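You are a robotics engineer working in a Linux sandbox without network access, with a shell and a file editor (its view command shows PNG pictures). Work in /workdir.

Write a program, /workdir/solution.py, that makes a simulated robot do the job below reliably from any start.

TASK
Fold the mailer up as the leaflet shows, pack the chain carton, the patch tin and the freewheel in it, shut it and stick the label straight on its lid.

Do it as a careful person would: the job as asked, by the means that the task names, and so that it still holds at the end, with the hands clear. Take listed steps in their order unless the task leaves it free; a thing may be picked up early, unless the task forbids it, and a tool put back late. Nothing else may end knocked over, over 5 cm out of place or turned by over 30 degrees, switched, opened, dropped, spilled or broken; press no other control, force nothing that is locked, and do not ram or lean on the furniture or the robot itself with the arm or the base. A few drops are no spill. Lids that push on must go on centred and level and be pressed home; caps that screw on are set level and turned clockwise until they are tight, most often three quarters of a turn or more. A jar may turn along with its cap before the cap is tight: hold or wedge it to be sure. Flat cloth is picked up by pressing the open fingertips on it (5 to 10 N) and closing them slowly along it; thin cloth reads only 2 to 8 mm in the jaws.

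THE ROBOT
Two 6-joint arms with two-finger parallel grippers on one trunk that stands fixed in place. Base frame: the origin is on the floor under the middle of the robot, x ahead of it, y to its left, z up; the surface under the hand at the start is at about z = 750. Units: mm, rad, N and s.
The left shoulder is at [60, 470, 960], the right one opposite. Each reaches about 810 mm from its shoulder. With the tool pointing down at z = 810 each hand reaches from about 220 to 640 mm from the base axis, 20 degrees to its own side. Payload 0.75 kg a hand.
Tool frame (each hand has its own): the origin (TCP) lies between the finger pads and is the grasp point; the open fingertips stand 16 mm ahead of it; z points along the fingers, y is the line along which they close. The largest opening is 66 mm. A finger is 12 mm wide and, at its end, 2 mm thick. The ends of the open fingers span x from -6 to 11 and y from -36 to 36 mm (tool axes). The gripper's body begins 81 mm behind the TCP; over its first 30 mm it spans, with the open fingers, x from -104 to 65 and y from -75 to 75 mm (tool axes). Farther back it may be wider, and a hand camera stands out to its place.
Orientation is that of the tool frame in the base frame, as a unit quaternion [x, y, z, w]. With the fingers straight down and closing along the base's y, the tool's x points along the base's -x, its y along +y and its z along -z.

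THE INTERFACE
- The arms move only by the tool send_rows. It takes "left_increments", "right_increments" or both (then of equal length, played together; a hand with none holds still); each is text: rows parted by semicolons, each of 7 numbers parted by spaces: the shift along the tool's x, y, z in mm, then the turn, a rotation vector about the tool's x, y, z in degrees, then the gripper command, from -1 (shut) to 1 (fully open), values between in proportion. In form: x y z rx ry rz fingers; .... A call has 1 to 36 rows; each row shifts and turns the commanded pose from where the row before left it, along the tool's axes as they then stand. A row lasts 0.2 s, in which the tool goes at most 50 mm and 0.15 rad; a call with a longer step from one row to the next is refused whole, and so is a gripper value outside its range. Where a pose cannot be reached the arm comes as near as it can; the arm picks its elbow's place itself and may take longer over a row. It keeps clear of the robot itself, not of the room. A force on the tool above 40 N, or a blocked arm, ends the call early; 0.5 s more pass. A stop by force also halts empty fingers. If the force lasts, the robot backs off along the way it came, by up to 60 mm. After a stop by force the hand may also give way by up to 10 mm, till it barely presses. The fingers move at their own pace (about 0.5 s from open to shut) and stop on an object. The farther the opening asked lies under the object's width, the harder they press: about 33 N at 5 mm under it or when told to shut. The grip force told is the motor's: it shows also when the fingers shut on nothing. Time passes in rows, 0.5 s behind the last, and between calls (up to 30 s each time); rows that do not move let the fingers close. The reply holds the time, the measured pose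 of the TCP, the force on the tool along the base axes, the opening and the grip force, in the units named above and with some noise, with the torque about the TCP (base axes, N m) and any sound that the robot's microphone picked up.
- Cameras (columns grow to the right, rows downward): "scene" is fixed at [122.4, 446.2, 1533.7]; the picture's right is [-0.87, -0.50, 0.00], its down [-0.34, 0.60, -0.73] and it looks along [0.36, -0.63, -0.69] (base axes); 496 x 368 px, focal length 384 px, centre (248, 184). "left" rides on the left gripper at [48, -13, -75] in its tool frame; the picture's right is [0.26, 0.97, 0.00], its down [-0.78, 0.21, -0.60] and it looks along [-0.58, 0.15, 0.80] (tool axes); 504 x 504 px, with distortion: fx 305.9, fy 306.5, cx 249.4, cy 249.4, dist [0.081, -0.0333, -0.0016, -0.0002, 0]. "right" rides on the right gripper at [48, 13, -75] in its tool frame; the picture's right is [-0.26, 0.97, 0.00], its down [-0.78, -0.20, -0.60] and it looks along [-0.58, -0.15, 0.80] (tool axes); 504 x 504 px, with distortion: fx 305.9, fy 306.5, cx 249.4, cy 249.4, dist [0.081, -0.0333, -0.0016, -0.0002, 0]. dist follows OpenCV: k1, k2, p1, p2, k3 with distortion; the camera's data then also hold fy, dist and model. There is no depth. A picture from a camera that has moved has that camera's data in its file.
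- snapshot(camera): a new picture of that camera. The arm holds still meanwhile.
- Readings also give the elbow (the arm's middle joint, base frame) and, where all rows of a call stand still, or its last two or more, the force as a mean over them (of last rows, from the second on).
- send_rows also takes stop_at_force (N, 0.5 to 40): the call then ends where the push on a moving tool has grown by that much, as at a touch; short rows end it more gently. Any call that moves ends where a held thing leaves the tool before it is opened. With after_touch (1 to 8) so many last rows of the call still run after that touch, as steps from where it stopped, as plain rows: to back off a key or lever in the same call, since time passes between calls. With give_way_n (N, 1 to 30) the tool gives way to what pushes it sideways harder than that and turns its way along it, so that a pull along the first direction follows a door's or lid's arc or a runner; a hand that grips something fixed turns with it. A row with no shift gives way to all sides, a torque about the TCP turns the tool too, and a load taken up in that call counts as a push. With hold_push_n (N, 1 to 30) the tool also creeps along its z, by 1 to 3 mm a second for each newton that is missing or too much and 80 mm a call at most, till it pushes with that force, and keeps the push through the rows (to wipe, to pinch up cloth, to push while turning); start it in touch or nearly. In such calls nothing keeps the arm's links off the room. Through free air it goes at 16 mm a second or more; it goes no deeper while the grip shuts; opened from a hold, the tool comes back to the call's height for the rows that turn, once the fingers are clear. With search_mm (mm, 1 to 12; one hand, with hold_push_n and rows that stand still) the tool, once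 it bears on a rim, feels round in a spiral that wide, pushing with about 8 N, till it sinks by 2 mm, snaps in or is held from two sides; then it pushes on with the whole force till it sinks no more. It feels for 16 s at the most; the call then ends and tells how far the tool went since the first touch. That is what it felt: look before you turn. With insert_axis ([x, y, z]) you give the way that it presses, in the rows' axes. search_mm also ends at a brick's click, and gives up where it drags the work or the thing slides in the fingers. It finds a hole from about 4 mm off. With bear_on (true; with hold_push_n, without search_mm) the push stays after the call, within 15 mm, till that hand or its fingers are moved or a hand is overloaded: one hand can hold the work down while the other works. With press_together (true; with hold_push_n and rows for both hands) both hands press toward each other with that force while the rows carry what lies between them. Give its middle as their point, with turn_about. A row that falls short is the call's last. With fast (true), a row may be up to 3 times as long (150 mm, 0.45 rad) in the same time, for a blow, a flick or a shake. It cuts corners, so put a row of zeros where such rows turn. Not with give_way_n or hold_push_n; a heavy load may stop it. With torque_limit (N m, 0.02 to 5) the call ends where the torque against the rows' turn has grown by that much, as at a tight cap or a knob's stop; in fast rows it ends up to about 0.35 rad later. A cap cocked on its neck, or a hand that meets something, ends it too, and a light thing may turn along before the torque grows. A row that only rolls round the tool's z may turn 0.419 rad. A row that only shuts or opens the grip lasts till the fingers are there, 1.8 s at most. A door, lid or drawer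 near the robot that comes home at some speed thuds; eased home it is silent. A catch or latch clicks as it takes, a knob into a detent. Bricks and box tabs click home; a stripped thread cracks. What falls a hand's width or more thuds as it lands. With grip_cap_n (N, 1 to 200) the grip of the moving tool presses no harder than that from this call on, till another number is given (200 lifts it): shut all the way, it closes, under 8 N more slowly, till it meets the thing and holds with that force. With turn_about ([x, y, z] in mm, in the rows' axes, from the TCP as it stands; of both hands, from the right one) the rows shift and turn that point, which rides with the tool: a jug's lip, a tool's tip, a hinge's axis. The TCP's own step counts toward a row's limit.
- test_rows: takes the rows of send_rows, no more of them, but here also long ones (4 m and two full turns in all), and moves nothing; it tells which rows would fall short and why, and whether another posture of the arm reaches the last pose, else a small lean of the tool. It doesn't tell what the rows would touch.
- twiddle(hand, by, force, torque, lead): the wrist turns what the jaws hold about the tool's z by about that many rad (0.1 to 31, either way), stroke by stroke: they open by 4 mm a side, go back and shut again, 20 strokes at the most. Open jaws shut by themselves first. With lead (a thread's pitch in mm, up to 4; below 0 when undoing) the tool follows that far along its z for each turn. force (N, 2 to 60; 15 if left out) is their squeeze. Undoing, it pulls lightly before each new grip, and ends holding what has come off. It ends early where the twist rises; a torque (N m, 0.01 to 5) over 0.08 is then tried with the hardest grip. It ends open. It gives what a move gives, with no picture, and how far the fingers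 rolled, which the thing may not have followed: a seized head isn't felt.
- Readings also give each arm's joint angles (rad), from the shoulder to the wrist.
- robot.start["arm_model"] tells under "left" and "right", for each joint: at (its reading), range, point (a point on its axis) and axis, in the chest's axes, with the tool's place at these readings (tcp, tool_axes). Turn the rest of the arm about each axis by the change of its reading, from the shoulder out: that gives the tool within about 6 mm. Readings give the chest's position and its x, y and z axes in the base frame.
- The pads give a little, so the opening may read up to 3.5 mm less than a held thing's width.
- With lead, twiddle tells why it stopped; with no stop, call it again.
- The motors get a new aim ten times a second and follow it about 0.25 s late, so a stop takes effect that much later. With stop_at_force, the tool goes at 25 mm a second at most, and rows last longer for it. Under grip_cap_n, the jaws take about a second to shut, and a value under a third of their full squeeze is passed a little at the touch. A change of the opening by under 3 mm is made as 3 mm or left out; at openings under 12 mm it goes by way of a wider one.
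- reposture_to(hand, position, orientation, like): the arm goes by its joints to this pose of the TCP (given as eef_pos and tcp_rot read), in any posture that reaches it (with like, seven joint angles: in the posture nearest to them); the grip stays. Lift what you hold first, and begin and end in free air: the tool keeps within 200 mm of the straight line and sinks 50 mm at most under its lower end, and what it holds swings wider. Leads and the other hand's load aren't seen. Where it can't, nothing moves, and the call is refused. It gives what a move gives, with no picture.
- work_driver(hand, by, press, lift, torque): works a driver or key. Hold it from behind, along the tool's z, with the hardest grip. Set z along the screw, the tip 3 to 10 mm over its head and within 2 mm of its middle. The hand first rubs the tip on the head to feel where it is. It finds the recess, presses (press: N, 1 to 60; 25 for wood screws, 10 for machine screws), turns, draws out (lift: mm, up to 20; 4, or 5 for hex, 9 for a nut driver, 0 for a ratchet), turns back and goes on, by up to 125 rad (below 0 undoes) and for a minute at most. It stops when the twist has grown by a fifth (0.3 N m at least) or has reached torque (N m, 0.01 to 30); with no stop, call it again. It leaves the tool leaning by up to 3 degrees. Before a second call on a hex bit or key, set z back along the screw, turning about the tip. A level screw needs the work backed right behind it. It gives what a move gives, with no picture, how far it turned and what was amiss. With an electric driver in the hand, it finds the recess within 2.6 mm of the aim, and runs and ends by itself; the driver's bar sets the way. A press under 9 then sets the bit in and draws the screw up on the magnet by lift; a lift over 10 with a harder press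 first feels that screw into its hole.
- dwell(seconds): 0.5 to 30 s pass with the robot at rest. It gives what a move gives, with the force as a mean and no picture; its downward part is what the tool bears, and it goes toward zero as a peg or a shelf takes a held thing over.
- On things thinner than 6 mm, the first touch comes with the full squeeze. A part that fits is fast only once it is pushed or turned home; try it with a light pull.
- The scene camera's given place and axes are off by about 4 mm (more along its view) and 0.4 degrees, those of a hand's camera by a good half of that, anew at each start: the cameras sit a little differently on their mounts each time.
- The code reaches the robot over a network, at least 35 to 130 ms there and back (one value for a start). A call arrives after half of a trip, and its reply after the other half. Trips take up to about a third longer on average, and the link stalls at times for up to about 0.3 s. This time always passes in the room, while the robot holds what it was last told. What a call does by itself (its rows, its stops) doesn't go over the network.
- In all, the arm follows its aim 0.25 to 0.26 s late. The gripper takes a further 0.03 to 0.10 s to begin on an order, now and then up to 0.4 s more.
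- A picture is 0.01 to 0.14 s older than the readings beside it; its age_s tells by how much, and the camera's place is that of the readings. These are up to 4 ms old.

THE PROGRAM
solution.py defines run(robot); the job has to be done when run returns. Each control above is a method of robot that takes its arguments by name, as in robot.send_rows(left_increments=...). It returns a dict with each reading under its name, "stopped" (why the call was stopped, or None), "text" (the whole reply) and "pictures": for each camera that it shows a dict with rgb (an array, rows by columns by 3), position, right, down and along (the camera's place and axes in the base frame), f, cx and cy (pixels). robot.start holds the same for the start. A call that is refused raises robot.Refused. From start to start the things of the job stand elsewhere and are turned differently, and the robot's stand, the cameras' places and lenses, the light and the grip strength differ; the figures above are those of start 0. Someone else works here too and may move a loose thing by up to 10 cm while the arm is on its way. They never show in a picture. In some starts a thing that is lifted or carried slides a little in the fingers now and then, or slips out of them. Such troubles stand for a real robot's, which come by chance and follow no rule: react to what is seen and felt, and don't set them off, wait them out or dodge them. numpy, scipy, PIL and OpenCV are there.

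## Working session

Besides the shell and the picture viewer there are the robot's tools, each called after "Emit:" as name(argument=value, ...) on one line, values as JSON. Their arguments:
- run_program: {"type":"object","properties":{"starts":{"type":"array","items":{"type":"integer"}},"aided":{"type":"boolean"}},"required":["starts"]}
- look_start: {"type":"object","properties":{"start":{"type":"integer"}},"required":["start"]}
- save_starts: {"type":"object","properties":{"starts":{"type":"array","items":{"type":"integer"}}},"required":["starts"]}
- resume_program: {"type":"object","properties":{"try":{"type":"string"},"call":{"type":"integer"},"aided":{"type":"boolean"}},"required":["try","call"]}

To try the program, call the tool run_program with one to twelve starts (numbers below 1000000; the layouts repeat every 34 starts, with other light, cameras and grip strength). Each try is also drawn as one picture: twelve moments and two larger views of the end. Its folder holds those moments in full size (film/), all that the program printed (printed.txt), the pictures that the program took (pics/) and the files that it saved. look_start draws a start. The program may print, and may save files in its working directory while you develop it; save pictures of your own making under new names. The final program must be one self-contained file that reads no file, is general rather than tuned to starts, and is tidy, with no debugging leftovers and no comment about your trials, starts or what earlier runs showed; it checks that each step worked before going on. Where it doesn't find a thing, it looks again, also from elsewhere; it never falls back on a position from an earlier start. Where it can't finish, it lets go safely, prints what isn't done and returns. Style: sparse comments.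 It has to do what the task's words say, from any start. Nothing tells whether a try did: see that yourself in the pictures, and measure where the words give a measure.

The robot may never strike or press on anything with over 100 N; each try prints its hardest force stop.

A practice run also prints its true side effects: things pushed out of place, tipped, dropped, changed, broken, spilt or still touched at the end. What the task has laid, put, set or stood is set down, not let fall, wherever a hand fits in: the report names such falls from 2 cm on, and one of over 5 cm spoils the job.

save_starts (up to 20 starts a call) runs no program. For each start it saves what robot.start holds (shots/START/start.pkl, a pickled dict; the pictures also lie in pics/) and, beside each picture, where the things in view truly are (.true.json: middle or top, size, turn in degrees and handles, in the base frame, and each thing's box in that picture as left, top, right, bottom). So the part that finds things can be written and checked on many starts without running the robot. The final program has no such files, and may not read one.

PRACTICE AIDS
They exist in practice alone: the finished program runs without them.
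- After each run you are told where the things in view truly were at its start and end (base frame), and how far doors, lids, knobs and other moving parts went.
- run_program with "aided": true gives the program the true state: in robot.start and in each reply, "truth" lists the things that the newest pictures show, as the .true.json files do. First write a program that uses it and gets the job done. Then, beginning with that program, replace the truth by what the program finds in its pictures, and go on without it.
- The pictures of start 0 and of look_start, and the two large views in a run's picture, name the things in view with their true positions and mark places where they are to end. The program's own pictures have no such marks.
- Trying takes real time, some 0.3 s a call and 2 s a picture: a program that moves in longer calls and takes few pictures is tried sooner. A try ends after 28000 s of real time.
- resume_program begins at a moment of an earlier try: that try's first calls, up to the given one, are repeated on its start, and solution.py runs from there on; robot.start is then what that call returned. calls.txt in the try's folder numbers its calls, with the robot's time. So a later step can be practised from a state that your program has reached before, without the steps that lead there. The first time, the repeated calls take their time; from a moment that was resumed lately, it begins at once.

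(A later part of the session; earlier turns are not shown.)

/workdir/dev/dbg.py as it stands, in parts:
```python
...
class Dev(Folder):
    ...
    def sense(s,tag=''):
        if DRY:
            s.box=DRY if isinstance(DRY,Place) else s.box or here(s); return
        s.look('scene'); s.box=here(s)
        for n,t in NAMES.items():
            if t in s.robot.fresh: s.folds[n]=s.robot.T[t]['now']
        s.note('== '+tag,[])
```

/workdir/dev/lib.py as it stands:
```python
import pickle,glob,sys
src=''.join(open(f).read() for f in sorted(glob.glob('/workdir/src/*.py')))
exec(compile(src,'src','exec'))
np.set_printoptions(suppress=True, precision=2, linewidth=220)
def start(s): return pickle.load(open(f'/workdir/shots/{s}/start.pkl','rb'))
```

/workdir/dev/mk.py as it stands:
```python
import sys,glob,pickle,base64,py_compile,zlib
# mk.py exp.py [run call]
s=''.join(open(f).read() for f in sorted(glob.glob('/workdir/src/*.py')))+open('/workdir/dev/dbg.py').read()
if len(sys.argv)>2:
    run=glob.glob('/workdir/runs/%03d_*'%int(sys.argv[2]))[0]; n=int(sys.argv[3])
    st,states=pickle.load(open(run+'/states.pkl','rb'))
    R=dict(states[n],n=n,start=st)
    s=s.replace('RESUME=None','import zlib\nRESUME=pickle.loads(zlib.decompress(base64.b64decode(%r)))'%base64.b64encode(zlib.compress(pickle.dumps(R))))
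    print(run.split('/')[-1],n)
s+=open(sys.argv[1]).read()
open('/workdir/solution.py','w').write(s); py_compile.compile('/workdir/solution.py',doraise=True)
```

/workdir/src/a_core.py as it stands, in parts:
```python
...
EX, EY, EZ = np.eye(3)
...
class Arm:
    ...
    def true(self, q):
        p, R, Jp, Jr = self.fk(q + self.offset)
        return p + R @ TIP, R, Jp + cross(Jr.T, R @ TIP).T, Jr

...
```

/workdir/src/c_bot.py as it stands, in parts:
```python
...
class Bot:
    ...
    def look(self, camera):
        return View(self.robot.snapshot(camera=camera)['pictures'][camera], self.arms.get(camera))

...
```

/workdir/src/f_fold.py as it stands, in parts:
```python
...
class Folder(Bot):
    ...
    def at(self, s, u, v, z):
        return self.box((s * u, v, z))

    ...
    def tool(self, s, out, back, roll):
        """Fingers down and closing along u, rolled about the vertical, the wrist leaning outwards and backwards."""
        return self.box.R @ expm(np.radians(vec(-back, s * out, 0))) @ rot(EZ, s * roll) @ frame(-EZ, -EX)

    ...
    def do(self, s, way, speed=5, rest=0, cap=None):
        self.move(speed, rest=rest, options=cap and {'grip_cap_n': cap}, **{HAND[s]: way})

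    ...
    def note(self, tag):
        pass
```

```bash
cd /workdir; cat dev/geo.py src/b_flat.py; cat tmp/a.py; ls runs/058_start19 runs/058_start19/film runs/058_start19/pics | head -80
```

```text
# offline clearance checker and schematic renderer
exec(open('/workdir/dev/lib.py').read())
import mujoco, itertools
from scipy.spatial import ConvexHull
def box(x,y,z): return np.array(list(itertools.product(x,y,z)),float)
def finger(s):
    P=[]
    for d,x0,x1,y0,y1 in ((0,0,9.5,0,2),(16,-6,15,1,7.5),(60,-23,30,5,25),(66,-25,32,6,26),(90,-20,25,8,28)):
        P+=[(x-4.7,s*y,-d) for x in (x0,x1) for y in (y0,y1)]
    return np.array(P,float)
G={'f+':finger(1),'f-':finger(-1),'rail':box((-25,21),(-76,76),(-90,-117)),'cam':box((42,64),(-16,28),(-88,-112)),
   'd405':box((-120,-70),(-23,23),(-110,-157)),'mount':box((-80,30),(-25,25),(-125,-160)),'body':box((-32,28),(-38,38),(-117,-215)),'wrist':box((-30,25),(-32,32),(-215,-290))}
def hull(P): return P[ConvexHull(P).vertices]
PV={n:hull(np.array([(u,v,z) for u,v in p[3] for z in (0,CARD)])) for n,p in PANELS.items()}
FIX={'slab':box((-200,178),(-700,700),(600,838)),'table':box((100,900),(-700,400),(700,750))}
MESH={**{h[0]+':'+n:(P*[1,-1 if h=='left' and n=='cam' else 1,1]) for h in HANDS for n,P in G.items()},**PV,**FIX}
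names=list(MESH)
xml='<mujoco><asset>'+''.join('<mesh name="m%d" vertex="%s"/>'%(i,' '.join('%.5f'%x for x in (MESH[n]/1000).ravel())) for i,n in enumerate(names))+'</asset><worldbody>'+''.join('<body mocap="true"><geom type="mesh" mesh="m%d"/></body>'%i for i in range(len(names)))+'</worldbody></mujoco>'
M=mujoco.MjModel.from_xml_string(xml); Dd=mujoco.MjData(M)
def poses(place,folds,**hands):
    T={n:(np.zeros(3),np.eye(3)) for n in FIX}
    fr=panel_frames(place,folds); T.update({n:fr[n] for n in PANELS})
    for h,(p,R,w) in hands.items():
        for n in G: T[h[0]+':'+n]=(p+R[:,1]*w/2*{'f+':1,'f-':-1}.get(n,0),R)
    return T
EQ={n:ConvexHull(P).equations for n,P in MESH.items()}
def sat(a,c,T):
    f=lambda a,c:((((MESH[c]@T[c][1].T+T[c][0]-T[a][0])@T[a][1])@EQ[a][:,:3].T).min(0)+EQ[a][:,3]).max()
    return max(f(a,c),f(c,a))
def clear(place,folds,lim=12,**hands):
    T=poses(place,folds,**hands)
    for n,(t,R) in T.items():
        i=names.index(n); Dd.mocap_pos[i]=t/1000; Dd.mocap_quat[i]=Rot.from_matrix(R).as_quat()[[3,0,1,2]]
    mujoco.mj_kinematics(M,Dd); out={}
    for a in T:
        if ':' not in a: continue
        for c in T:
            if ':' in c and c[0]<=a[0]: continue
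            d=mujoco.mj_geomDistance(M,Dd,names.index(a),names.index(c),.05,None)*1000
            if abs(d)<1e-3: d=sat(a,c,T)
            if d<(3 if c=='slab' else lim+10*(':' in c)): out[a,c]=d
    return out
def fmt(o): return ' '.join('%s|%s %.0f'%(a,c,d) for (a,c),d in sorted(o.items(),key=lambda x:x[1]))
def draw(place,folds,az=0,el=30,size=420,span=520,centre=(0,20,70),**hands):
    T=poses(place,folds,**hands); a,e=np.radians(az),np.radians(el)
    al=place.R@vec(-np.sin(a)*np.cos(e),np.cos(a)*np.cos(e),-np.sin(e)); ri=place.R@vec(np.cos(a),np.sin(a),0); C=np.column_stack([ri,np.cross(al,ri),al])
    img=np.full((size,size,3),255,np.uint8); Z=np.full((size,size),1e9); yy,xx=np.mgrid[:size,:size]; ID=np.zeros((size,size),int); k=0
    for n,(t,R) in T.items():
        if n in FIX: continue
        P=((MESH[n]@R.T+t-place(centre))@C)*size/span+[size/2,size/2,0]; H=ConvexHull(P); k+=1
        col=vec(110,170,210) if n in PANELS else vec(220,140,120) if n[0]=='l' else vec(120,190,120)
        for s,q in zip(H.simplices,H.equations):
            if q[2]>-1e-4: continue
            m=np.zeros((size,size),np.uint8); cv2.fillConvexPoly(m,np.round(P[s,:2]*16).astype(np.int32),1,8,4)
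            z=np.clip(-(q[0]*xx+q[1]*yy+q[3])/q[2],P[s,2].min(),P[s,2].max()); m=(m>0)&(z<Z); Z[m]=z[m]; ID[m]=k; img[m]=col*(.65+.35*abs(q[:3]@unit((.3,.5,.8))))
    img[(ID!=np.roll(ID,1,0))|(ID!=np.roll(ID,1,1))]=0
    return img
def lean(h,p,tilt,roll=0):
    out=unit((p-vec(60,-470*SIDE[h],0))*[1,1,0]); z=np.sin(np.radians(tilt))*out-np.cos(np.radians(tilt))*EZ
    return frame(z,np.cross(EZ,out))@rot(EZ,roll*SIDE[h])
S0=start(19); ARMS={h:Arm(h,S0) for h in HANDS}
def reach(h,p,R):
    a=ARMS[h]; best=None
    for r in (0,2,-2):
        q,m=a.ik(p,R,vec(1,.4,1.3,0,1.2,r))
        q[5]=(q[5]+np.pi)%(2*np.pi)-np.pi
        mar=np.minimum(q-a.limits[:,0],a.limits[:,1]-q).min()
        if m<1: return q,mar
    return q,-9
def bad(o,lim=8):
    return fmt({k:d for k,d in o.items() if not (k[0][2]=='f' and ':' not in k[1] and -4<d) and (d<lim+6*(':' in k[1]))})
sd=lambda x:np.sin(np.radians(x)); cd=lambda x:np.cos(np.radians(x))
def tool(pl,du,dv,roll):
    """wrist leaning du towards +u and dv towards +v; roll 0: closing along u, D405 to the back; roll turns anticlockwise seen from above"""
    return pl.R@expm(np.radians(vec(-dv,du,0)))@rot(EZ,roll)@frame(-EZ,-EX)
def margins(states,pl,touch=()):
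    out={}; q={}
    for F,hands in states:
        for h,(p,R,w) in hands.items():
            a=ARMS[h]
            if h in q: q[h],m=a.ik(p,R,q[h]); m=-9 if m>1 else 0
            else: q[h],m=reach(h,p,R); m=-9 if m==-9 else 0
            Q=q[h]; lim=np.minimum(Q-a.limits[:,0],a.limits[:,1]-Q); lim[4]=min(lim[4],abs(Q[4])-.2); lim[2]=min(lim[2],Q[2]-.25)
            far=np.linalg.norm(p-220*R[:,2]-a.points[1])
            k=h[0]+':q%d'%lim.argmin(); out[k]=min(out.get(k,99),(lim.min()-.05)*60 if m==0 else -30-max(0,far-560))
        for (a,c),d in clear(pl,F,25,**hands).items():
            if a[2]=='f' and (c=='table' or c in touch or a[0]+':'+c in touch or c=='base'): continue
            d=d+12 if c=='slab' else d-8 if ':' in c else d
            out[a+'|'+c]=min(out.get(a+'|'+c,99),d)
    return out
def optimise(f,x0,span,places=((345,0),(385,-30)),touch=(),n=150,pref=.03,seed=0):
    rng=np.random.default_rng(seed); x0=np.array(x0,float); span=np.array(span,float)
    def cost(x,show=False):
        o={}
        for xy in places:
            pl=Place(*xy,-np.pi/2)
            for k,d in margins(f(pl,*x),pl,touch).items(): o[k]=min(o.get(k,99),d)
        if show: print(np.round(x).astype(int),' '.join('%s %.0f'%kv for kv in sorted(o.items(),key=lambda kv:kv[1])[:5]))
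        return sum(max(0,14-d)**2 for d in o.values())**.5+pref*100*np.sum(((x-x0)/np.maximum(span,1e-9))**2)/len(x)
    best=(cost(x0),x0)
    for i in range(n):
        s=1 if i<n/3 else .35 if i<2*n/3 else .12
        x=np.clip((x0 if i<n/6 else best[1])+s*span*rng.uniform(-1,1,len(x0))*(rng.random(len(x0))<.6),x0-span,x0+span); c=cost(x)
        if c<best[0]: best=c,x
    cost(best[1],True); return best[1]
def folder(pl):
    b=Folder.__new__(Folder); b.box=pl; return b
def FF(**k):
    F={}
    for n,a in k.items():
        F[{'F':'front','B':'back','LID':'lid','FLAP':'flap'}.get(n) or {'L':'left ','R':'right '}[n[0]]+{'F':'front ear','B':'back ear','O':'outer','T':'top','I':'inner','W':'wing'}[n[1]]]=a
    return F


# The flat blank in its own frame: x to the right, y towards the lid, in mm.
CARD = 2.6
HALF_OUTLINE = [
    (0, 287.3), (58, 287.3), (63, 286), (70.5, 281.5), (76.5, 273), (77.5, 255), (77.5, 230.5), (82.5, 230), (82.5, 223),
    (136.3, 204.3), (136.3, 169.5), (126, 154), (115, 139), (104, 129), (93, 123.5), (82.5, 121.5), (82.5, 120),
    (90.3, 120), (90.3, 118), (118.5, 116), (142.5, 102), (142.5, 63), (139.5, 60), (139.5, 58), (156.3, 58), (156.3, 54),
    (163, 53.5), (224.3, 50.5), (224.3, -50.5), (163, -53.5), (156.3, -54), (156.3, -58), (139.5, -58), (139.5, -60),
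    (142.5, -63), (142.5, -102), (118.5, -116), (90.3, -118), (90.3, -119.3), (10.5, -119.3), (7.4, -111.9), (0, -108.8)]
OUTLINE = np.array(HALF_OUTLINE + [(-u, v) for u, v in HALF_OUTLINE[-2:0:-1]], float)
RIM, CUT, CREASE = 0, 1, 2


def flat_marks():
    lines = [(a, b, RIM) for a, b in zip(OUTLINE, np.roll(OUTLINE, -1, 0))]
    for s in (-1, 1):
        for t in (-1, 1):
            lines += [((87 * s, 19 * t), (87 * s, 40.5 * t), CUT), ((95 * s, 59 * t), (137 * s, 59 * t), CUT),
                      ((90 * s, 64 * t), (90 * s, 114 * t), CREASE)]
        lines.append(((81.8 * s, 128), (81.8 * s, 220), CREASE))
    lines += [((-75, v), (75, v), CREASE) for v in (-56.5, 56.5, 119.4, 229.1)]
    marks = []
    for a, b, kind in lines:
        a, d = np.array(a, float), np.subtract(b, a)
        length = np.linalg.norm(d)
        n, d = int(length / 7), d / length
        marks += [(*(a + d * (2 + (i + .5) / n * (length - 4))), -d[1], d[0], kind) for i in range(n)]
    marks = np.array(marks)
    return marks[:, :2], marks[:, 2:4], marks[:, 4].astype(int)


MARKS, MARK_NORMALS, MARK_KINDS = flat_marks()


class Place:
    """A frame that lies on the table."""

    def __init__(self, x, y, yaw):
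        self.xyt = vec(x, y, yaw)
        self.origin, self.R = vec(x, y, TABLE), expm(EZ * yaw)

    def __call__(self, p):
        return self.origin + np.asarray(p, float) @ self.R.T

    def flat(self, uv, z=CARD):
        return self.origin + uv @ self.R[:, :2].T + EZ * z

    def local(self, p):
        return (p - self.origin) @ self.R


def card_contrast(pic):
    """Log brightness in which card stands out from wood, and where either is in view."""
    rgb = pic['rgb'].astype(np.float32) + 8
    soft = cv2.GaussianBlur(rgb, (0, 0), 1.5)
    brown = ((np.log(soft[..., 0] / soft[..., 2]) > .24) & (soft[..., 0] > 60)).astype(np.uint8)
    brown = cv2.morphologyEx(brown, cv2.MORPH_CLOSE, np.ones((9, 9), np.uint8))
    brown = cv2.erode(brown, np.ones((5, 5), np.uint8), borderValue=0)
    return np.log(rgb[..., 2] * .7 + rgb[..., 1] * .3), brown.astype(np.float32)


def search_blank(pic, pose, guess, reach, turn, count=1):
    """The likeliest places of the flat blank round a guess, by its outline."""
    grey, usable = card_contrast(pic)
    res, k = 3.0, int(reach / 3)
    axis = np.arange(-110 - k, 111 + k) * res
    px = project(pic, guess.flat(np.stack(np.meshgrid(axis, axis), -1)), pose)
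    seen = cv2.erode((sample(usable, px) > .99).astype(np.uint8), np.ones((3, 3), np.uint8))
    gy, gx = np.gradient(sample(cv2.GaussianBlur(grey, (0, 0), 1.0), px))
    weight = seen / (np.hypot(gx, gy) + .05)
    gx, gy = (cv2.GaussianBlur(g * weight, (0, 0), 1.5) for g in (gx, gy))
    found = []
    for a in np.radians(np.arange(-turn, turn + .1, 2)):
        R = expm(EZ * a)[:2, :2]
        cells = np.round(MARKS[MARK_KINDS == RIM] @ R.T / res).astype(int) + 110
        score = np.zeros((2 * k + 1, 2 * k + 1), np.float32)
        for (i, j), n in zip(cells, MARK_NORMALS[MARK_KINDS == RIM] @ R.T):
            score -= gx[j:j + 2 * k + 1, i:i + 2 * k + 1] * n[0] + gy[j:j + 2 * k + 1, i:i + 2 * k + 1] * n[1]
        j, i = np.unravel_index(score.argmax(), score.shape)
        found.append((score[j, i], Place(*guess.flat(vec(i - k, j - k) * res)[:2], guess.xyt[2] + a)))
    return [place for _, place in sorted(found, key=lambda f: -f[0])[:count]]


def fit_camera(pic, pose, place, radii=(14, 10, 6, 4, 3, 2.5)):
    """The camera pose that puts the blank's lines on those in the picture, its weight, and the share that fits."""
    grey, usable = card_contrast(pic)
    grey = cv2.GaussianBlur(grey, (0, 0), .7)
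    along = MARK_NORMALS[:, ::-1] * [1, -1]
    origin, rows = pose[0], np.arange(len(MARKS))
    for radius in radii:
        s = np.linspace(-1, 1, 41) * (radius + 3)
        ds = s[1] - s[0]
        uv = (MARKS[:, None, None] + s[:, None, None] * MARK_NORMALS[:, None, None]
              + np.linspace(-2.5, 2.5, 5)[:, None] * along[:, None, None])
        px = project(pic, place.flat(uv), pose)
        profile, seen = sample(grey, px).mean(2), sample(usable, px).min(2) > .9
        step = -gaussian_filter1d(profile, .8 / ds, order=1, mode='nearest') / ds
        line = gaussian_filter1d(profile, 1.5 / ds, order=2, mode='nearest', truncate=6) / ds ** 2 * 2
        r = np.where((MARK_KINDS == RIM)[:, None], step, line) * (np.abs(s) <= radius) * seen
        k = np.clip(r.argmax(1), 1, len(s) - 2)
        a, b, c = r[rows, k - 1], r[rows, k], r[rows, k + 1]
        seen = seen[:, 14:27].all(1)
        good = (a > 0) & (c > 0) & (b > np.where(MARK_KINDS == CREASE, .008, .025)) & seen
        good &= (MARK_KINDS != CREASE) | (radius < 7)
        if good.sum() < 20:
            return pose, np.zeros((6, 6)), 0, 0.0
        offset = s[k] + ds * .5 * (a - c) / np.minimum(a - 2 * b + c, -1e-9)
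        X = place.flat(MARKS[good])
        hit = project(pic, place.flat((MARKS + offset[:, None] * MARK_NORMALS)[good]), pose)
        t = project(pic, place.flat((MARKS + along)[good]), pose) - project(pic, X, pose)
        normal = t[:, ::-1] * [1, -1] / np.maximum(np.linalg.norm(t, axis=1), 1e-9)[:, None]
        fit = least_squares(
            lambda x: np.r_[((project(pic, X, nudge(pose, x)) - hit) * normal).sum(1), (pose[0] + x[:3] - origin) / 60],
            np.zeros(6), x_scale=[1, 1, 1, .003, .003, .003], loss='cauchy', f_scale=radius / 5, max_nfev=15)
        pose = nudge(pose, fit.x)
    fitting = int((np.abs(fit.fun[:-3]) < .8).sum())
    return pose, fit.jac.T @ fit.jac, fitting, fitting / seen.sum()
exec(open('/workdir/dev/geo.py').read())
pl=Place(362,0,-np.pi/2); b=folder(pl)
for w in (36,42,50):
  for v in (-133,-140):
    print(w,v,[fmt(clear(pl,FF(F=w),left=(b.at(-1,-9,v,z),b.tool(-1,31,12,-89),0))) for z in (16,)])
runs/058_start19:
calls.txt
film
film.png
log.pkl
pics
printed.txt
solution.py
states.pkl

runs/058_start19/film:
00_430s.png
01_454s.png
02_454s.png
03_477s.png
04_477s.png
05_504s.png
06_504s.png
07_516s.png
08_516s.png
09_538s.png
10_538s.png
11_538s.png

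runs/058_start19/pics:
325_scene.json
325_scene.png
347_scene.json
347_scene.png
370_scene.json
370_scene.png
```

```bash
cd /workdir; cat runs/058_start19/printed.txt; ls start0 start0/pics; python3 - <<'E'
import json
t=json.load(open('/workdir/shots/19/pics/000_scene.true.json')) if True else 0
print(json.dumps(t)[:5000])
E
```

```text
287 pinched l [-90.7  97.2  30.9] e[-5.9  4.9 -1.6] F[-8 -4  8] w3 [373 -5 751 y-89 t0] FW90 LBE81 LFE90 RFE92 ROW44 RWT2 
289 raise l [-94.1  38.5  45.2] e[-4.3 16.1 11.6] F[-13   0  19] w2 [367 -3 751 y-84 t0] BW57 FW90 LBE88 LFE90 RFE92 ROW44 RWT2 
291 push l [-92.4  26.4  37.9] e[-2.6  6.6  6.8] F[-4 -2 23] w2 [367 -3 751 y-84 t0] BW73 FW90 LBE89 LFE90 RFE92 ROW44 RWT2 
296 == back [367 -4 752 y-85 t0] BW89 FW90 LBE88 LFE90 RIW28 
298 lean l [-92.3  21.7  25.8] e[-2.1  1.8 -5.3] F[-7 -1  8] w2 [365 -3 751 y-83 t0] BW91 FW90 LBE88 LFE90 RIW28 
302 roll r [142.3  -2.6 107.6] e[ 2.3  1.4 -0.4] F[ 7 -6  2] w56 [365 -3 751 y-83 t0] BW92 LBE89 LFE90 RIW49 ROW56 RWT8 
304 roll r [104.2  -2.8  99.7] e[0.3 1.1 0.1] F[ 7 -5  2] w55 [365 -3 751 y-83 t0] LBE89 LFE90 RFE92 RIW51 ROW79 RWT8 
306 roll r [88.5 -3.1 86.3] e[0.8 0.5 0.2] F[-2  0  5] w55 [365 -3 751 y-83 t0] LBE89 LFE90 RFE92 RIW61 RLW-2 ROW85 RWT11 
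308 roll r [80.4 -2.1 68.2] e[1.1 1.3 0.5] F[0 0 5] w55 [365 -3 751 y-83 t0] LBE89 LFE90 RFE92 RIW80 RLW-3 ROW86 RWT14 
310 roll r [78.  -2.2 52.6] e[0.7 1.2 0.8] F[-1  2  5] w56 [365 -3 751 y-83 t0] LBE89 LFE90 RFE92 RIW99 RLW-3 ROW86 RWT14 
312 roll r [77.5 -1.2 41.5] e[-1.3  2.4  0.3] F[ 7 -5  3] w56 [365 -3 751 y-83 t0] LBE89 LFE90 RFE92 RIW113 RLW-3 ROW87 RWT13 
314 roll r [76.5 -1.1 38.2] e[-4.4  2.8  4.3] F[ 7 -6  6] w44 [365 -3 751 y-83 t0] FW90 LBE89 LFE90 RFE92 RIW122 ROW86 RWT12 
316 roll r [82.4 -1.6 31.7] e[-3.6  2.4  1.7] F[ 6 -6  3] w28 [365 -4 751 y-83 t0] FW90 LBE88 LFE90 RFE90 RIW140 ROW90 RWT12 
318 squeezed r [87.8 -2.  31. ] e[-2.2  2.   3. ] F[-9  6  0] w14 [365 -5 751 y-82 t0] FW90 LBE88 LFE90 RFE90 RIW130 ROW90 RWT39 
319 ==  [365 -5 751 y-82 t0] FW90 LBE88 LFE90 RFE90 RIW130 ROW91 RWT40 
start0:
pics

start0/pics:
000_left.json
000_left.png
000_right.json
000_right.png
000_scene.json
000_scene.png
{"time_s": 0.0, "things": [{"name": "mailer", "centre": [372.0, -137.0, 751.0], "size": [186.0, 113.0, 3.0], "yaw": -95.0, "tilt": 0, "foot_top_z": [750.0, 753.0], "box": [242, 193, 270, 219]}, {"name": "chain carton", "centre": [560.0, 206.0, 759.0], "size": [100.0, 52.0, 18.0], "yaw": 68.0, "tilt": 0, "foot_top_z": [750.0, 768.0], "box": [176, 226, 203, 244]}, {"name": "mailer inside", "top": [376.0, -137.0, 753.0], "size": [142.0, 86.0], "yaw": -95.0}, {"name": "patch tin", "centre": [429.0, 210.0, 758.0], "size": [70.0, 40.0, 17.0], "yaw": 79.0, "tilt": 0, "foot_top_z": [750.0, 767.0], "box": [208, 236, 226, 251]}, {"name": "freewheel", "centre": [348.0, 291.0, 758.0], "size": [68.0, 68.0, 17.0], "yaw": 173.0, "tilt": 0, "foot_top_z": [750.0, 767.0], "box": [217, 254, 235, 267]}, {"name": "mailer left inner wall", "centre": [390.0, 56.0, 751.0], "handles":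 [[392.0, 79.0, 751.0]], "moves": "turns", "axis": [1.0, -0.09, 0.0], "pivot": [387.0, 25.0, 751.0], "now": 0.0, "shut_open": [90.0, 0.0], "box": [228, 220, 256, 234]}, {"name": "mailer left wall top", "centre": [387.0, 22.0, 751.0], "moves": "turns", "axis": [1.0, -0.09, 0.0], "pivot": [386.0, 19.0, 751.0], "now": 0.0, "shut_open": [90.0, 0.0]}, {"name": "mailer left outer wall", "centre": [383.0, -13.0, 751.0], "moves": "turns", "axis": [1.0, -0.09, 0.0], "pivot": [381.0, -44.0, 751.0], "now": -0.0, "shut_open": [90.0, 0.0], "box": [235, 212, 264, 227]}, {"name": "mailer left front ear", "centre": [296.0, -14.0, 751.0], "handles": [[302.0, 5.0, 751.0]], "moves": "turns", "axis": [1.0, -0.09, 0.0], "pivot": [292.0, -39.0, 751.0], "now": -0.0, "shut_open": [90.0, 0.0], "box": [260, 219, 271, 228]}, {"name": "mailer front wall", "centre": [284.0, -129.0, 751.0], "moves": "turns", "axis": [0.09, 1.0, 0.0], "pivot": [316.0, -132.0, 751.0], "now": 0.0, "shut_open": [90.0, 0.0], "box": [265, 199, 295, 220]}, {"name": "mailer right front ear", "centre": [275.0, -243.0, 751.0], "handles": [[277.0, -263.0, 751.0]], "moves": "turns", "axis": [-1.0, 0.09, 0.0], "pivot": [275.0, -218.0, 751.0], "now": -0.0, "shut_open": [90.0, 0.0], "box": [284, 194, 297, 203]}, {"name": "mailer left back ear", "centre": [469.0, -31.0, 751.0], "handles": [[467.0, -11.0, 751.0]], "moves": "turns", "axis": [1.0, -0.09, 0.0], "pivot": [469.0, -56.0, 751.0], "now": 0.0, "shut_open": [90.0, 0.0], "box": [228, 208, 242, 217]}, {"name": "mailer right outer wall", "centre": [360.0, -261.0, 751.0], "moves": "turns", "axis": [-1.0, 0.09, 0.0], "pivot": [363.0, -230.0, 751.0], "now": -0.0, "shut_open": [90.0, 0.0], "box": [262, 187, 289, 199]}, {"name": "mailer back wall", "centre": [460.0, -145.0, 751.0], "moves":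 "turns", "axis": [-0.09, -1.0, 0.0], "pivot": [428.0, -142.0, 751.0], "now": -0.0, "shut_open": [90.0, 0.0], "box": [230, 190, 261, 211]}, {"name": "mailer right wall top", "centre": [357.0, -296.0, 751.0], "moves": "turns", "axis": [-1.0, 0.09, 0.0], "pivot": [357.0, -293.0, 751.0], "now": 0.0, "shut_open": [90.0, 0.0]}, {"name": "mailer right back ear", "centre": [447.0, -260.0, 751.0], "handles": [[442.0, -279.0, 751.0]], "moves": "turns", "axis": [-1.0, 0.09, 0.0], "pivot": [452.0, -235.0, 751.0], "now": 0.0, "shut_open": [90.0, 0.0], "box": [251, 186, 266, 193]}]}
```

View /workdir/runs/058_start19/film.png

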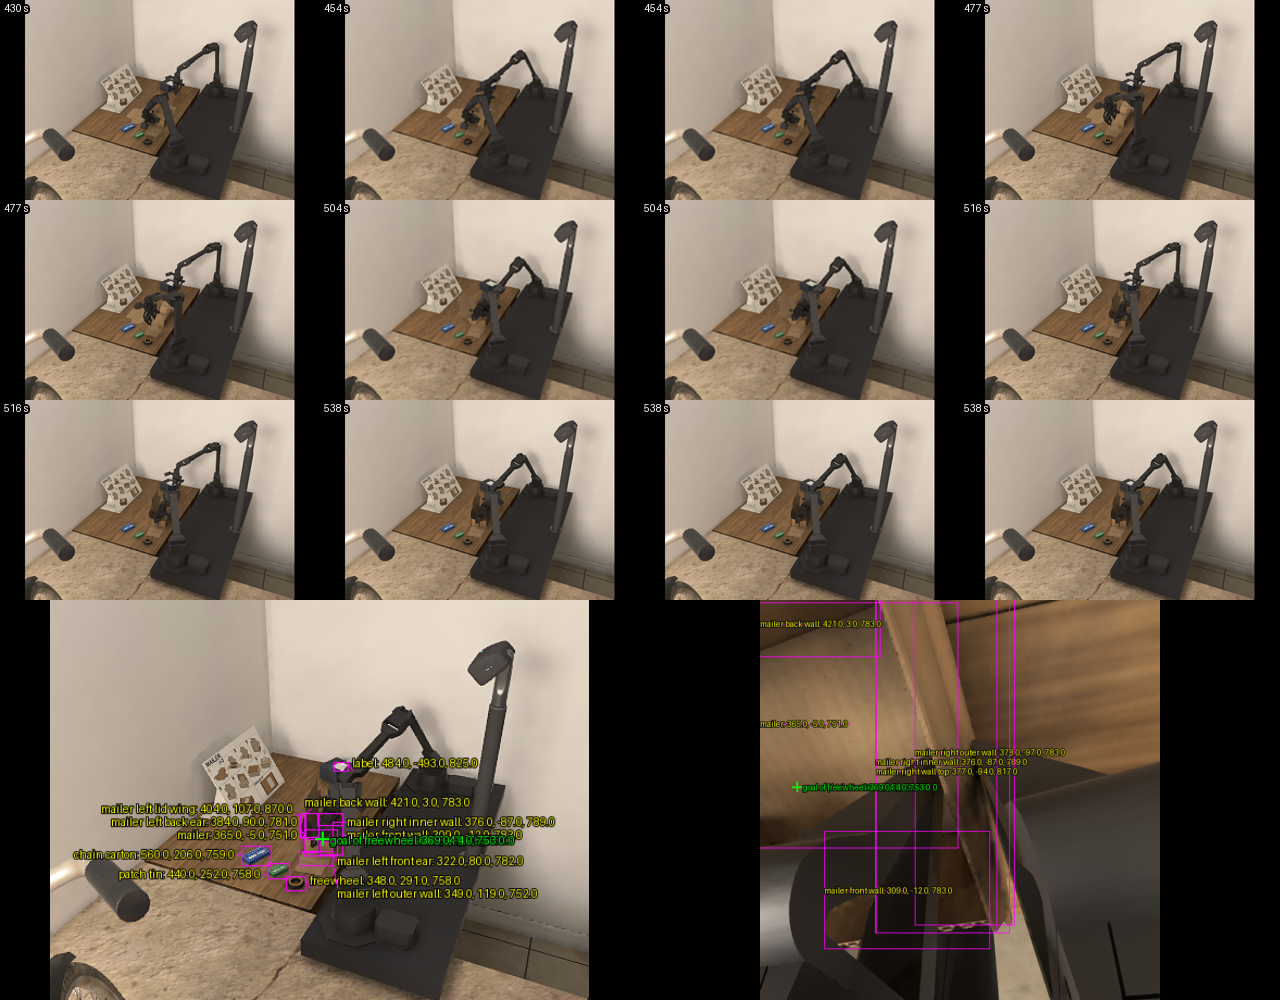

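```bash
cd /workdir; python3 - <<'E'
import pickle
L=pickle.load(open('runs/058_start19/log.pkl','rb'))
for n,name,k,r in L:
    if n in (316,318): print(n,name,r['text'][:900])
r=L[-1][3]
for t in r['truth']:
    if 'right' in t['name'] or 'lid' in t['name'] or 'label' in t['name'] or 'feeder' in t['name']: print(t)
E
cat > dev/e34.py <<'E'
QUIET=()
@guarded
def run(b,robot,V):
    b.sense()
    R=b.tool(1,0,-12,180)
    b.do(1,[(None,None,30),(b.at(1,87,-4,14),R)],5,rest=1); b.note('down')
    b.do(1,[(b.at(1,90,-4,14),R,0)],4,rest=5,cap=200); b.note('squeezed'); print(b.reply['right_grasp_force'])
    b.do(1,[(None,None,None,-8*EZ)],4,rest=3); b.note('pushed')
    b.do(1,[(None,None,None,-16*EZ)],4,rest=3); b.note('pushed')
    b.look('right')
    b.do(1,[(None,None,None,0*EZ),(None,None,30)],4,rest=4); b.note('open')
    b.sense(); b.look('right')
E
python3 dev/mk.py dev/e34.py 58 319
```

```text
316 send_rows clock: 536.5
left_eef_pos: [372.0, 96.3, 786.6]
left_tcp_rot: [0.982, 0.072, 0.171, -0.033]
left_force: [0.3, 1.3, 9.7]
left_wrist_torque: [-0.23, -0.11, -0.06]
left_gripper_width: 2.2
left_grasp_force: 22.3
left_joint angles: [1.009, 0.649, 0.0, 1.602, -0.457, 0.836, -1.686]
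left_elbow: [182.1, 276.0, 1163.0]
right_eef_pos: [369.2, -89.0, 793.2]
right_tcp_rot: [0.993, 0.028, 0.118, 0.007]
right_force: [-5.1, -6.4, 3.4]
right_wrist_torque: [0.28, -0.02, 0.05]
right_gripper_width: 28.1
right_grasp_force: 1.0
right_joint angles: [0.969, 0.627, 0.0, 1.59, -0.276, 0.815, -2.053]
right_elbow: [187.0, -284.9, 1168.0]
right joints allow a turn about the tool's z of: [5.061, -0.873]
chest position: [-0.1, 0.1, 960.1]
chest axes: [[1.0, 0.0, 0.0001], [0.0, 1.0, 0.0], [-0.0001, 0.0, 1.0]]
318 send_rows clock: 538.3
left_eef_pos: [371.8, 96.1, 786.5]
left_tcp_rot: [0.982, 0.072, 0.171, -0.032]
left_force: [-0.3, 1.1, 9.3]
left_mean force: [-0.3, 1.68, 9.29]
left_wrist_torque: [-0.2, 0.0, -0.08]
left_gripper_width: 2.2
left_grasp_force: 22.0
left_joint angles: [1.011, 0.649, 0.0, 1.602, -0.457, 0.836, -1.686]
left_elbow: [182.1, 276.0, 1163.0]
right_eef_pos: [369.2, -94.3, 792.6]
right_tcp_rot: [0.992, 0.034, 0.12, 0.01]
right_force: [5.1, 9.6, 0.1]
right_mean force: [6.05, 10.19, 0.4]
right_wrist_torque: [0.01, 0.05, 0.06]
right_gripper_width: 13.9
right_grasp_force: 22.3
right_joint angles: [0.965, 0.618, 0.0, 1.611, -0.286, 0.805, -2.058]
right_elbow: [186.9, -287.1, 1169.9]
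right joints allow a turn about the tool's z of: [5.061, -0.873]
chest position: [-0.1, 0.1, 960.1]
chest axes: [[1.0, 0.0, 0.0001], [0.0, 1.0, 0.0], [-0.0001, 0.0, 1.0]]
{'name': 'label', 'centre': [484.0, -493.0, 825.0], 'size': [60.0, 85.0, 0.0], 'yaw': -111.0, 'tilt': 0, 'foot_top_z': [824.0, 826.0]}
{'name': 'mailer right inner wall', 'centre': [376.0, -87.0, 789.0], 'handles': [[376.0, -83.0, 766.0]], 'moves': 'turns', 'axis': [-0.99, -0.13, 0.0], 'pivot': [377.0, -92.0, 820.0], 'now': 129.9, 'shut_open': [90.0, 0.0]}
{'name': 'mailer right outer wall', 'centre': [378.0, -97.0, 783.0], 'moves': 'turns', 'axis': [-0.99, -0.13, 0.0], 'pivot': [378.0, -97.0, 751.0], 'now': 90.6, 'shut_open': [90.0, 0.0]}
{'name': 'mailer right front ear', 'centre': [346.0, -98.0, 782.0], 'handles': [[365.0, -95.0, 778.0]], 'moves': 'turns', 'axis': [-0.01, 0.0, 1.0], 'pivot': [321.0, -101.0, 784.0], 'now': 90.3, 'shut_open': [90.0, 0.0]}
{'name': 'mailer right wall top', 'centre': [377.0, -94.0, 817.0], 'moves': 'turns', 'axis': [-0.99, -0.13, 0.0], 'pivot': [378.0, -96.0, 814.0], 'now': 39.6, 'shut_open': [90.0, 0.0]}
{'name': 'mailer left lid wing', 'centre': [404.0, 107.0, 870.0], 'handles': [[401.0, 129.0, 881.0]], 'moves': 'turns', 'axis': [-0.02, 0.0, 1.0], 'pivot': [408.0, 84.0, 868.0], 'now': 0.7, 'shut_open': [90.0, 0.0]}
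058_start19 319
```

Emit:
resume_program(try="058_start19", call=319, aided=true)

```text
start 19: the program ran to its end; ended at 549 s after 14 calls; force stops 0; side effects: spares box left back ear is still touched; spares box right inner is still touched; picture: runs/059_start19/film.png
truly, at the start (base frame, mm): mailer middle [372.0, -137.0, 751.0], turned -95.0 degrees; chain carton middle [560.0, 206.0, 759.0], turned 68.0 degrees; mailer inside top [376.0, -137.0, 753.0], turned -95.0 degrees; patch tin middle [429.0, 210.0, 758.0], turned 79.0 degrees; freewheel middle [348.0, 291.0, 758.0], turned 173.0 degrees; mailer left inner wall middle [390.0, 56.0, 751.0], turned to 0.0 degrees (shut 90.0, open 0.0); mailer left wall top middle [387.0, 22.0, 751.0], turned to 0.0 degrees (shut 90.0, open 0.0); mailer left outer wall middle [383.0, -13.0, 751.0], turned to -0.0 degrees (shut 90.0, open 0.0); mailer left front ear middle [296.0, -14.0, 751.0], turned to -0.0 degrees (shut 90.0, open 0.0); mailer front wall middle [284.0, -129.0, 751.0], turned to 0.0 degrees (shut 90.0, open 0.0); mailer right front ear middle [275.0, -243.0, 751.0], turned to -0.0 degrees (shut 90.0, open 0.0); mailer left back ear middle [469.0, -31.0, 751.0], turned to 0.0 degrees (shut 90.0, open 0.0); mailer right outer wall middle [360.0, -261.0, 751.0], turned to -0.0 degrees (shut 90.0, open 0.0); mailer back wall middle [460.0, -145.0, 751.0], turned to -0.0 degrees (shut 90.0, open 0.0); mailer right wall top middle [357.0, -296.0, 751.0], turned to 0.0 degrees (shut 90.0, open 0.0); mailer right back ear middle [447.0, -260.0, 751.0], turned to 0.0 degrees (shut 90.0, open 0.0)
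truly, at the end (base frame, mm): mailer middle [364.0, -7.0, 751.0], turned -82.0 degrees; chain carton middle [560.0, 206.0, 759.0], turned 68.0 degrees; mailer inside top [368.0, -6.0, 753.0], turned -82.0 degrees; patch tin middle [440.0, 252.0, 758.0], turned 64.0 degrees; freewheel middle [348.0, 291.0, 758.0], turned 173.0 degrees; label middle [484.0, -493.0, 825.0], turned -111.0 degrees; mailer right outer wall middle [377.0, -99.0, 783.0], turned to 90.2 degrees (shut 90.0, open 0.0); mailer left back ear middle [382.0, 88.0, 781.0], turned to 87.1 degrees (shut 90.0, open 0.0); mailer right inner wall middle [375.0, -88.0, 788.0], turned to 116.5 degrees (shut 90.0, open 0.0); mailer right wall top middle [377.0, -96.0, 817.0], turned to 52.5 degrees (shut 90.0, open 0.0); mailer left front ear middle [321.0, 78.0, 782.0], turned to 89.9 degrees (shut 90.0, open 0.0); mailer left outer wall middle [347.0, 117.0, 752.0], turned to 0.4 degrees (shut 90.0, open 0.0); mailer left wall top middle [343.0, 152.0, 752.0], turned to 0.1 degrees (shut 90.0, open 0.0); mailer left lid wing middle [403.0, 105.0, 870.0], turned to 0.7 degrees (shut 90.0, open 0.0); mailer back wall middle [420.0, 1.0, 783.0], turned to 91.4 degrees (shut 90.0, open 0.0); mailer front wall middle [308.0, -14.0, 783.0], turned to 89.8 degrees (shut 90.0, open 0.0)
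truly, parts that move: mailer left inner wall turns from 90 (shut) to 0 (open) degrees: 0 at the start, 0 to 0 on the way, 0 at the end; mailer left wall top turns from 90 (shut) to 0 (open) degrees: 0 at the start, 0 to 0.1 on the way, 0.1 at the end; mailer left outer wall turns from 90 (shut) to 0 (open) degrees: -0 at the start, -0 to 0.6 on the way, 0.4 at the end; mailer left front ear turns from 90 (shut) to 0 (open) degrees: -0 at the start, -0 to 90.1 on the way, 89.9 at the end; mailer front wall turns from 90 (shut) to 0 (open) degrees: 0 at the start, 0 to 89.8 on the way, 89.8 at the end; mailer right front ear turns from 90 (shut) to 0 (open) degrees: -0 at the start, -0 to 92.2 on the way, 89.9 at the end; mailer left back ear turns from 90 (shut) to 0 (open) degrees: 0 at the start, 0 to 88 on the way, 87.1 at the end; mailer right outer wall turns from 90 (shut) to 0 (open) degrees: -0 at the start, -0 to 90.6 on the way, 90.2 at the end
320 ==  [365 -5 751 y-82 t0] BW92 FW90 LBE88 LFE90 RFE90 RIW130 RLW-4 ROW90 
322 down r [86.1 -4.1 13.6] e[-0.9 -0.1 -0.4] F[ 4 -5  4] w30 [365 -5 751 y-82 t0] BW91 FW90 LBE88 LFE90 RFE90 RIW131 ROW90 
324 squeezed r [91.  -3.1 11.5] e[ 1.   0.9 -2.5] F[-8  8  0] w8 [366 -6 752 y-82 t0] BW91 FW90 LBE87 LFE90 RFE90 RIW122 ROW90 
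22.0
326 pushed r [91.1 -3.5 11.5] e[ 1.1  0.5 -2.5] F[-9  7  0] w8 [366 -6 751 y-82 t0] BW91 FW90 LBE87 LFE90 RFE90 RIW121 ROW90 
328 pushed r [91.8 -4.5 11.6] e[ 1.8 -0.4 -2.4] F[-5  2  1] w8 [365 -6 751 y-82 t0] BW91 FW90 LBE87 LFE90 RFE90 RIW120 ROW90 
331 open r [92.  -4.8 12.1] e[ 2.  -0.8 -1.9] F[-5  4 -4] w30 [364 -7 751 y-82 t0] BW91 FW90 LBE87 LFE90 RIW116 ROW90 RWT53 
332 ==  [364 -7 751 y-82 t0] BW91 FW90 LBE87 LFE90 RIW116 ROW90 RWT52
```

```bash
cd /workdir; cat > dev/e34.py <<'E'
QUIET=()
@guarded
def run(b,robot,V):
    R=b.tool(1,0,-12,180)
    b.do(1,[(b.at(1,90,-4,26),R)],4,rest=1)
    b.do(1,[(b.at(1,90,-4,26),R,0)],4,rest=5,cap=200); b.note('squeezed')
    for f in (10,20,26,32,38,44,50):
        b.do(1,[(None,None,None,-f*EZ)],4,rest=3); b.note('pushed %d'%f)
    b.do(1,[(None,None,None,0*EZ),(None,None,30)],4,rest=4); b.note('open')
    b.sense(); b.look('right')
E
python3 dev/mk.py dev/e34.py 59 331
```

```text
059_start19 331
```

Emit:
resume_program(try="059_start19", call=331, aided=true)

```text
start 19: the program ran to its end; ended at 571 s after 22 calls; force stops 0; side effects: spares box left back ear is still touched; spares box right inner is still touched; picture: runs/060_start19/film.png
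truly, at the start (base frame, mm): mailer middle [372.0, -137.0, 751.0], turned -95.0 degrees; chain carton middle [560.0, 206.0, 759.0], turned 68.0 degrees; mailer inside top [376.0, -137.0, 753.0], turned -95.0 degrees; patch tin middle [429.0, 210.0, 758.0], turned 79.0 degrees; freewheel middle [348.0, 291.0, 758.0], turned 173.0 degrees; mailer left inner wall middle [390.0, 56.0, 751.0], turned to 0.0 degrees (shut 90.0, open 0.0); mailer left wall top middle [387.0, 22.0, 751.0], turned to 0.0 degrees (shut 90.0, open 0.0); mailer left outer wall middle [383.0, -13.0, 751.0], turned to -0.0 degrees (shut 90.0, open 0.0); mailer left front ear middle [296.0, -14.0, 751.0], turned to -0.0 degrees (shut 90.0, open 0.0); mailer front wall middle [284.0, -129.0, 751.0], turned to 0.0 degrees (shut 90.0, open 0.0); mailer right front ear middle [275.0, -243.0, 751.0], turned to -0.0 degrees (shut 90.0, open 0.0); mailer left back ear middle [469.0, -31.0, 751.0], turned to 0.0 degrees (shut 90.0, open 0.0); mailer right outer wall middle [360.0, -261.0, 751.0], turned to -0.0 degrees (shut 90.0, open 0.0); mailer back wall middle [460.0, -145.0, 751.0], turned to -0.0 degrees (shut 90.0, open 0.0); mailer right wall top middle [357.0, -296.0, 751.0], turned to 0.0 degrees (shut 90.0, open 0.0); mailer right back ear middle [447.0, -260.0, 751.0], turned to 0.0 degrees (shut 90.0, open 0.0)
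truly, at the end (base frame, mm): mailer middle [364.0, -8.0, 751.0], turned -82.0 degrees; chain carton middle [560.0, 206.0, 759.0], turned 68.0 degrees; mailer inside top [368.0, -8.0, 753.0], turned -82.0 degrees; patch tin middle [440.0, 252.0, 758.0], turned 64.0 degrees; freewheel middle [348.0, 291.0, 758.0], turned 173.0 degrees; label middle [484.0, -493.0, 825.0], turned -111.0 degrees; mailer right inner wall middle [375.0, -86.0, 790.0], turned to 112.0 degrees (shut 90.0, open 0.0); mailer right outer wall middle [377.0, -101.0, 783.0], turned to 89.1 degrees (shut 90.0, open 0.0); mailer left back ear middle [381.0, 87.0, 781.0], turned to 86.7 degrees (shut 90.0, open 0.0); mailer right wall top middle [377.0, -99.0, 817.0], turned to 48.8 degrees (shut 90.0, open 0.0); mailer left front ear middle [320.0, 76.0, 782.0], turned to 89.9 degrees (shut 90.0, open 0.0); mailer left outer wall middle [346.0, 115.0, 752.0], turned to 0.8 degrees (shut 90.0, open 0.0); mailer left wall top middle [341.0, 150.0, 752.0], turned to 0.1 degrees (shut 90.0, open 0.0); mailer left lid wing middle [402.0, 104.0, 870.0], turned to 0.7 degrees (shut 90.0, open 0.0); mailer front wall middle [308.0, -16.0, 783.0], turned to 89.9 degrees (shut 90.0, open 0.0); mailer back wall middle [419.0, 0.0, 783.0], turned to 91.4 degrees (shut 90.0, open 0.0)
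truly, parts that move: mailer left inner wall turns from 90 (shut) to 0 (open) degrees: 0 at the start, 0 to 0 on the way, 0 at the end; mailer left wall top turns from 90 (shut) to 0 (open) degrees: 0 at the start, 0 to 0.1 on the way, 0.1 at the end; mailer left outer wall turns from 90 (shut) to 0 (open) degrees: -0 at the start, -0 to 0.8 on the way, 0.8 at the end; mailer left front ear turns from 90 (shut) to 0 (open) degrees: -0 at the start, -0 to 90 on the way, 89.9 at the end; mailer front wall turns from 90 (shut) to 0 (open) degrees: 0 at the start, 0 to 89.9 on the way, 89.9 at the end; mailer right front ear turns from 90 (shut) to 0 (open) degrees: -0 at the start, -0 to -0 on the way, -0 at the end; mailer left back ear turns from 90 (shut) to 0 (open) degrees: 0 at the start, 0 to 88 on the way, 86.7 at the end; mailer right outer wall turns from 90 (shut) to 0 (open) degrees: -0 at the start, -0 to 90.6 on the way, 89.1 at the end
335 squeezed r [91.9 -4.  24.1] e[ 1.9  0.1 -1.9] F[1 1 0] w8 [365 -7 752 y-82 t0] BW91 FW90 LBE87 LFE90 RIW122 ROW90 RWT58 
337 pushed 10 r [92.1 -3.7 23.3] e[ 2.1  0.3 -2.7] F[-4  4  0] w8 [365 -7 752 y-82 t0] BW91 FW90 LBE87 LFE90 RIW121 ROW90 RWT59 
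339 pushed 20 r [92.3 -4.3 23.2] e[ 2.2 -0.3 -2.8] F[-5  6  2] w8 [364 -7 751 y-82 t0] BW91 FW90 LBE87 LFE90 RIW120 ROW90 RWT59 
341 pushed 26 r [92.4 -4.4 23.2] e[ 2.4 -0.4 -2.8] F[-7  8  5] w8 [364 -7 751 y-82 t0] BW91 FW90 LBE87 LFE90 RIW120 ROW90 RWT59 
343 pushed 32 r [92.5 -4.6 23.1] e[ 2.5 -0.5 -2.9] F[-11  12  11] w8 [364 -7 751 y-82 t0] BW91 FW90 LBE87 LFE90 RIW120 ROW90 RWT60 
345 pushed 38 r [93.1 -5.8 23.3] e[ 3.1 -1.8 -2.7] F[-6  8 12] w8 [364 -8 751 y-82 t0] BW91 FW90 LBE87 LFE90 RIW120 ROW90 RWT60 
347 pushed 44 r [93.3 -5.9 23.4] e[ 3.3 -1.9 -2.6] F[-5  7 17] w8 [363 -8 751 y-82 t0] BW91 FW90 LBE87 LFE90 RIW119 ROW90 RWT60 
349 pushed 50 r [93.4 -7.3 23.1] e[ 3.4 -3.3 -2.9] F[-2  3 18] w8 [362 -8 751 y-83 t0] BW91 FW90 LBE87 LFE90 RIW119 ROW90 RWT61 
351 open r [90.1 -3.3 27. ] e[0.1 0.7 1. ] F[ 0  0 -3] w30 [364 -8 751 y-82 t0] BW91 FW90 LBE87 LFE90 RIW112 ROW89 RWT49 
352 ==  [364 -8 751 y-82 t0] BW91 FW90 LBE87 LFE90 RIW112 ROW89 RWT49
```

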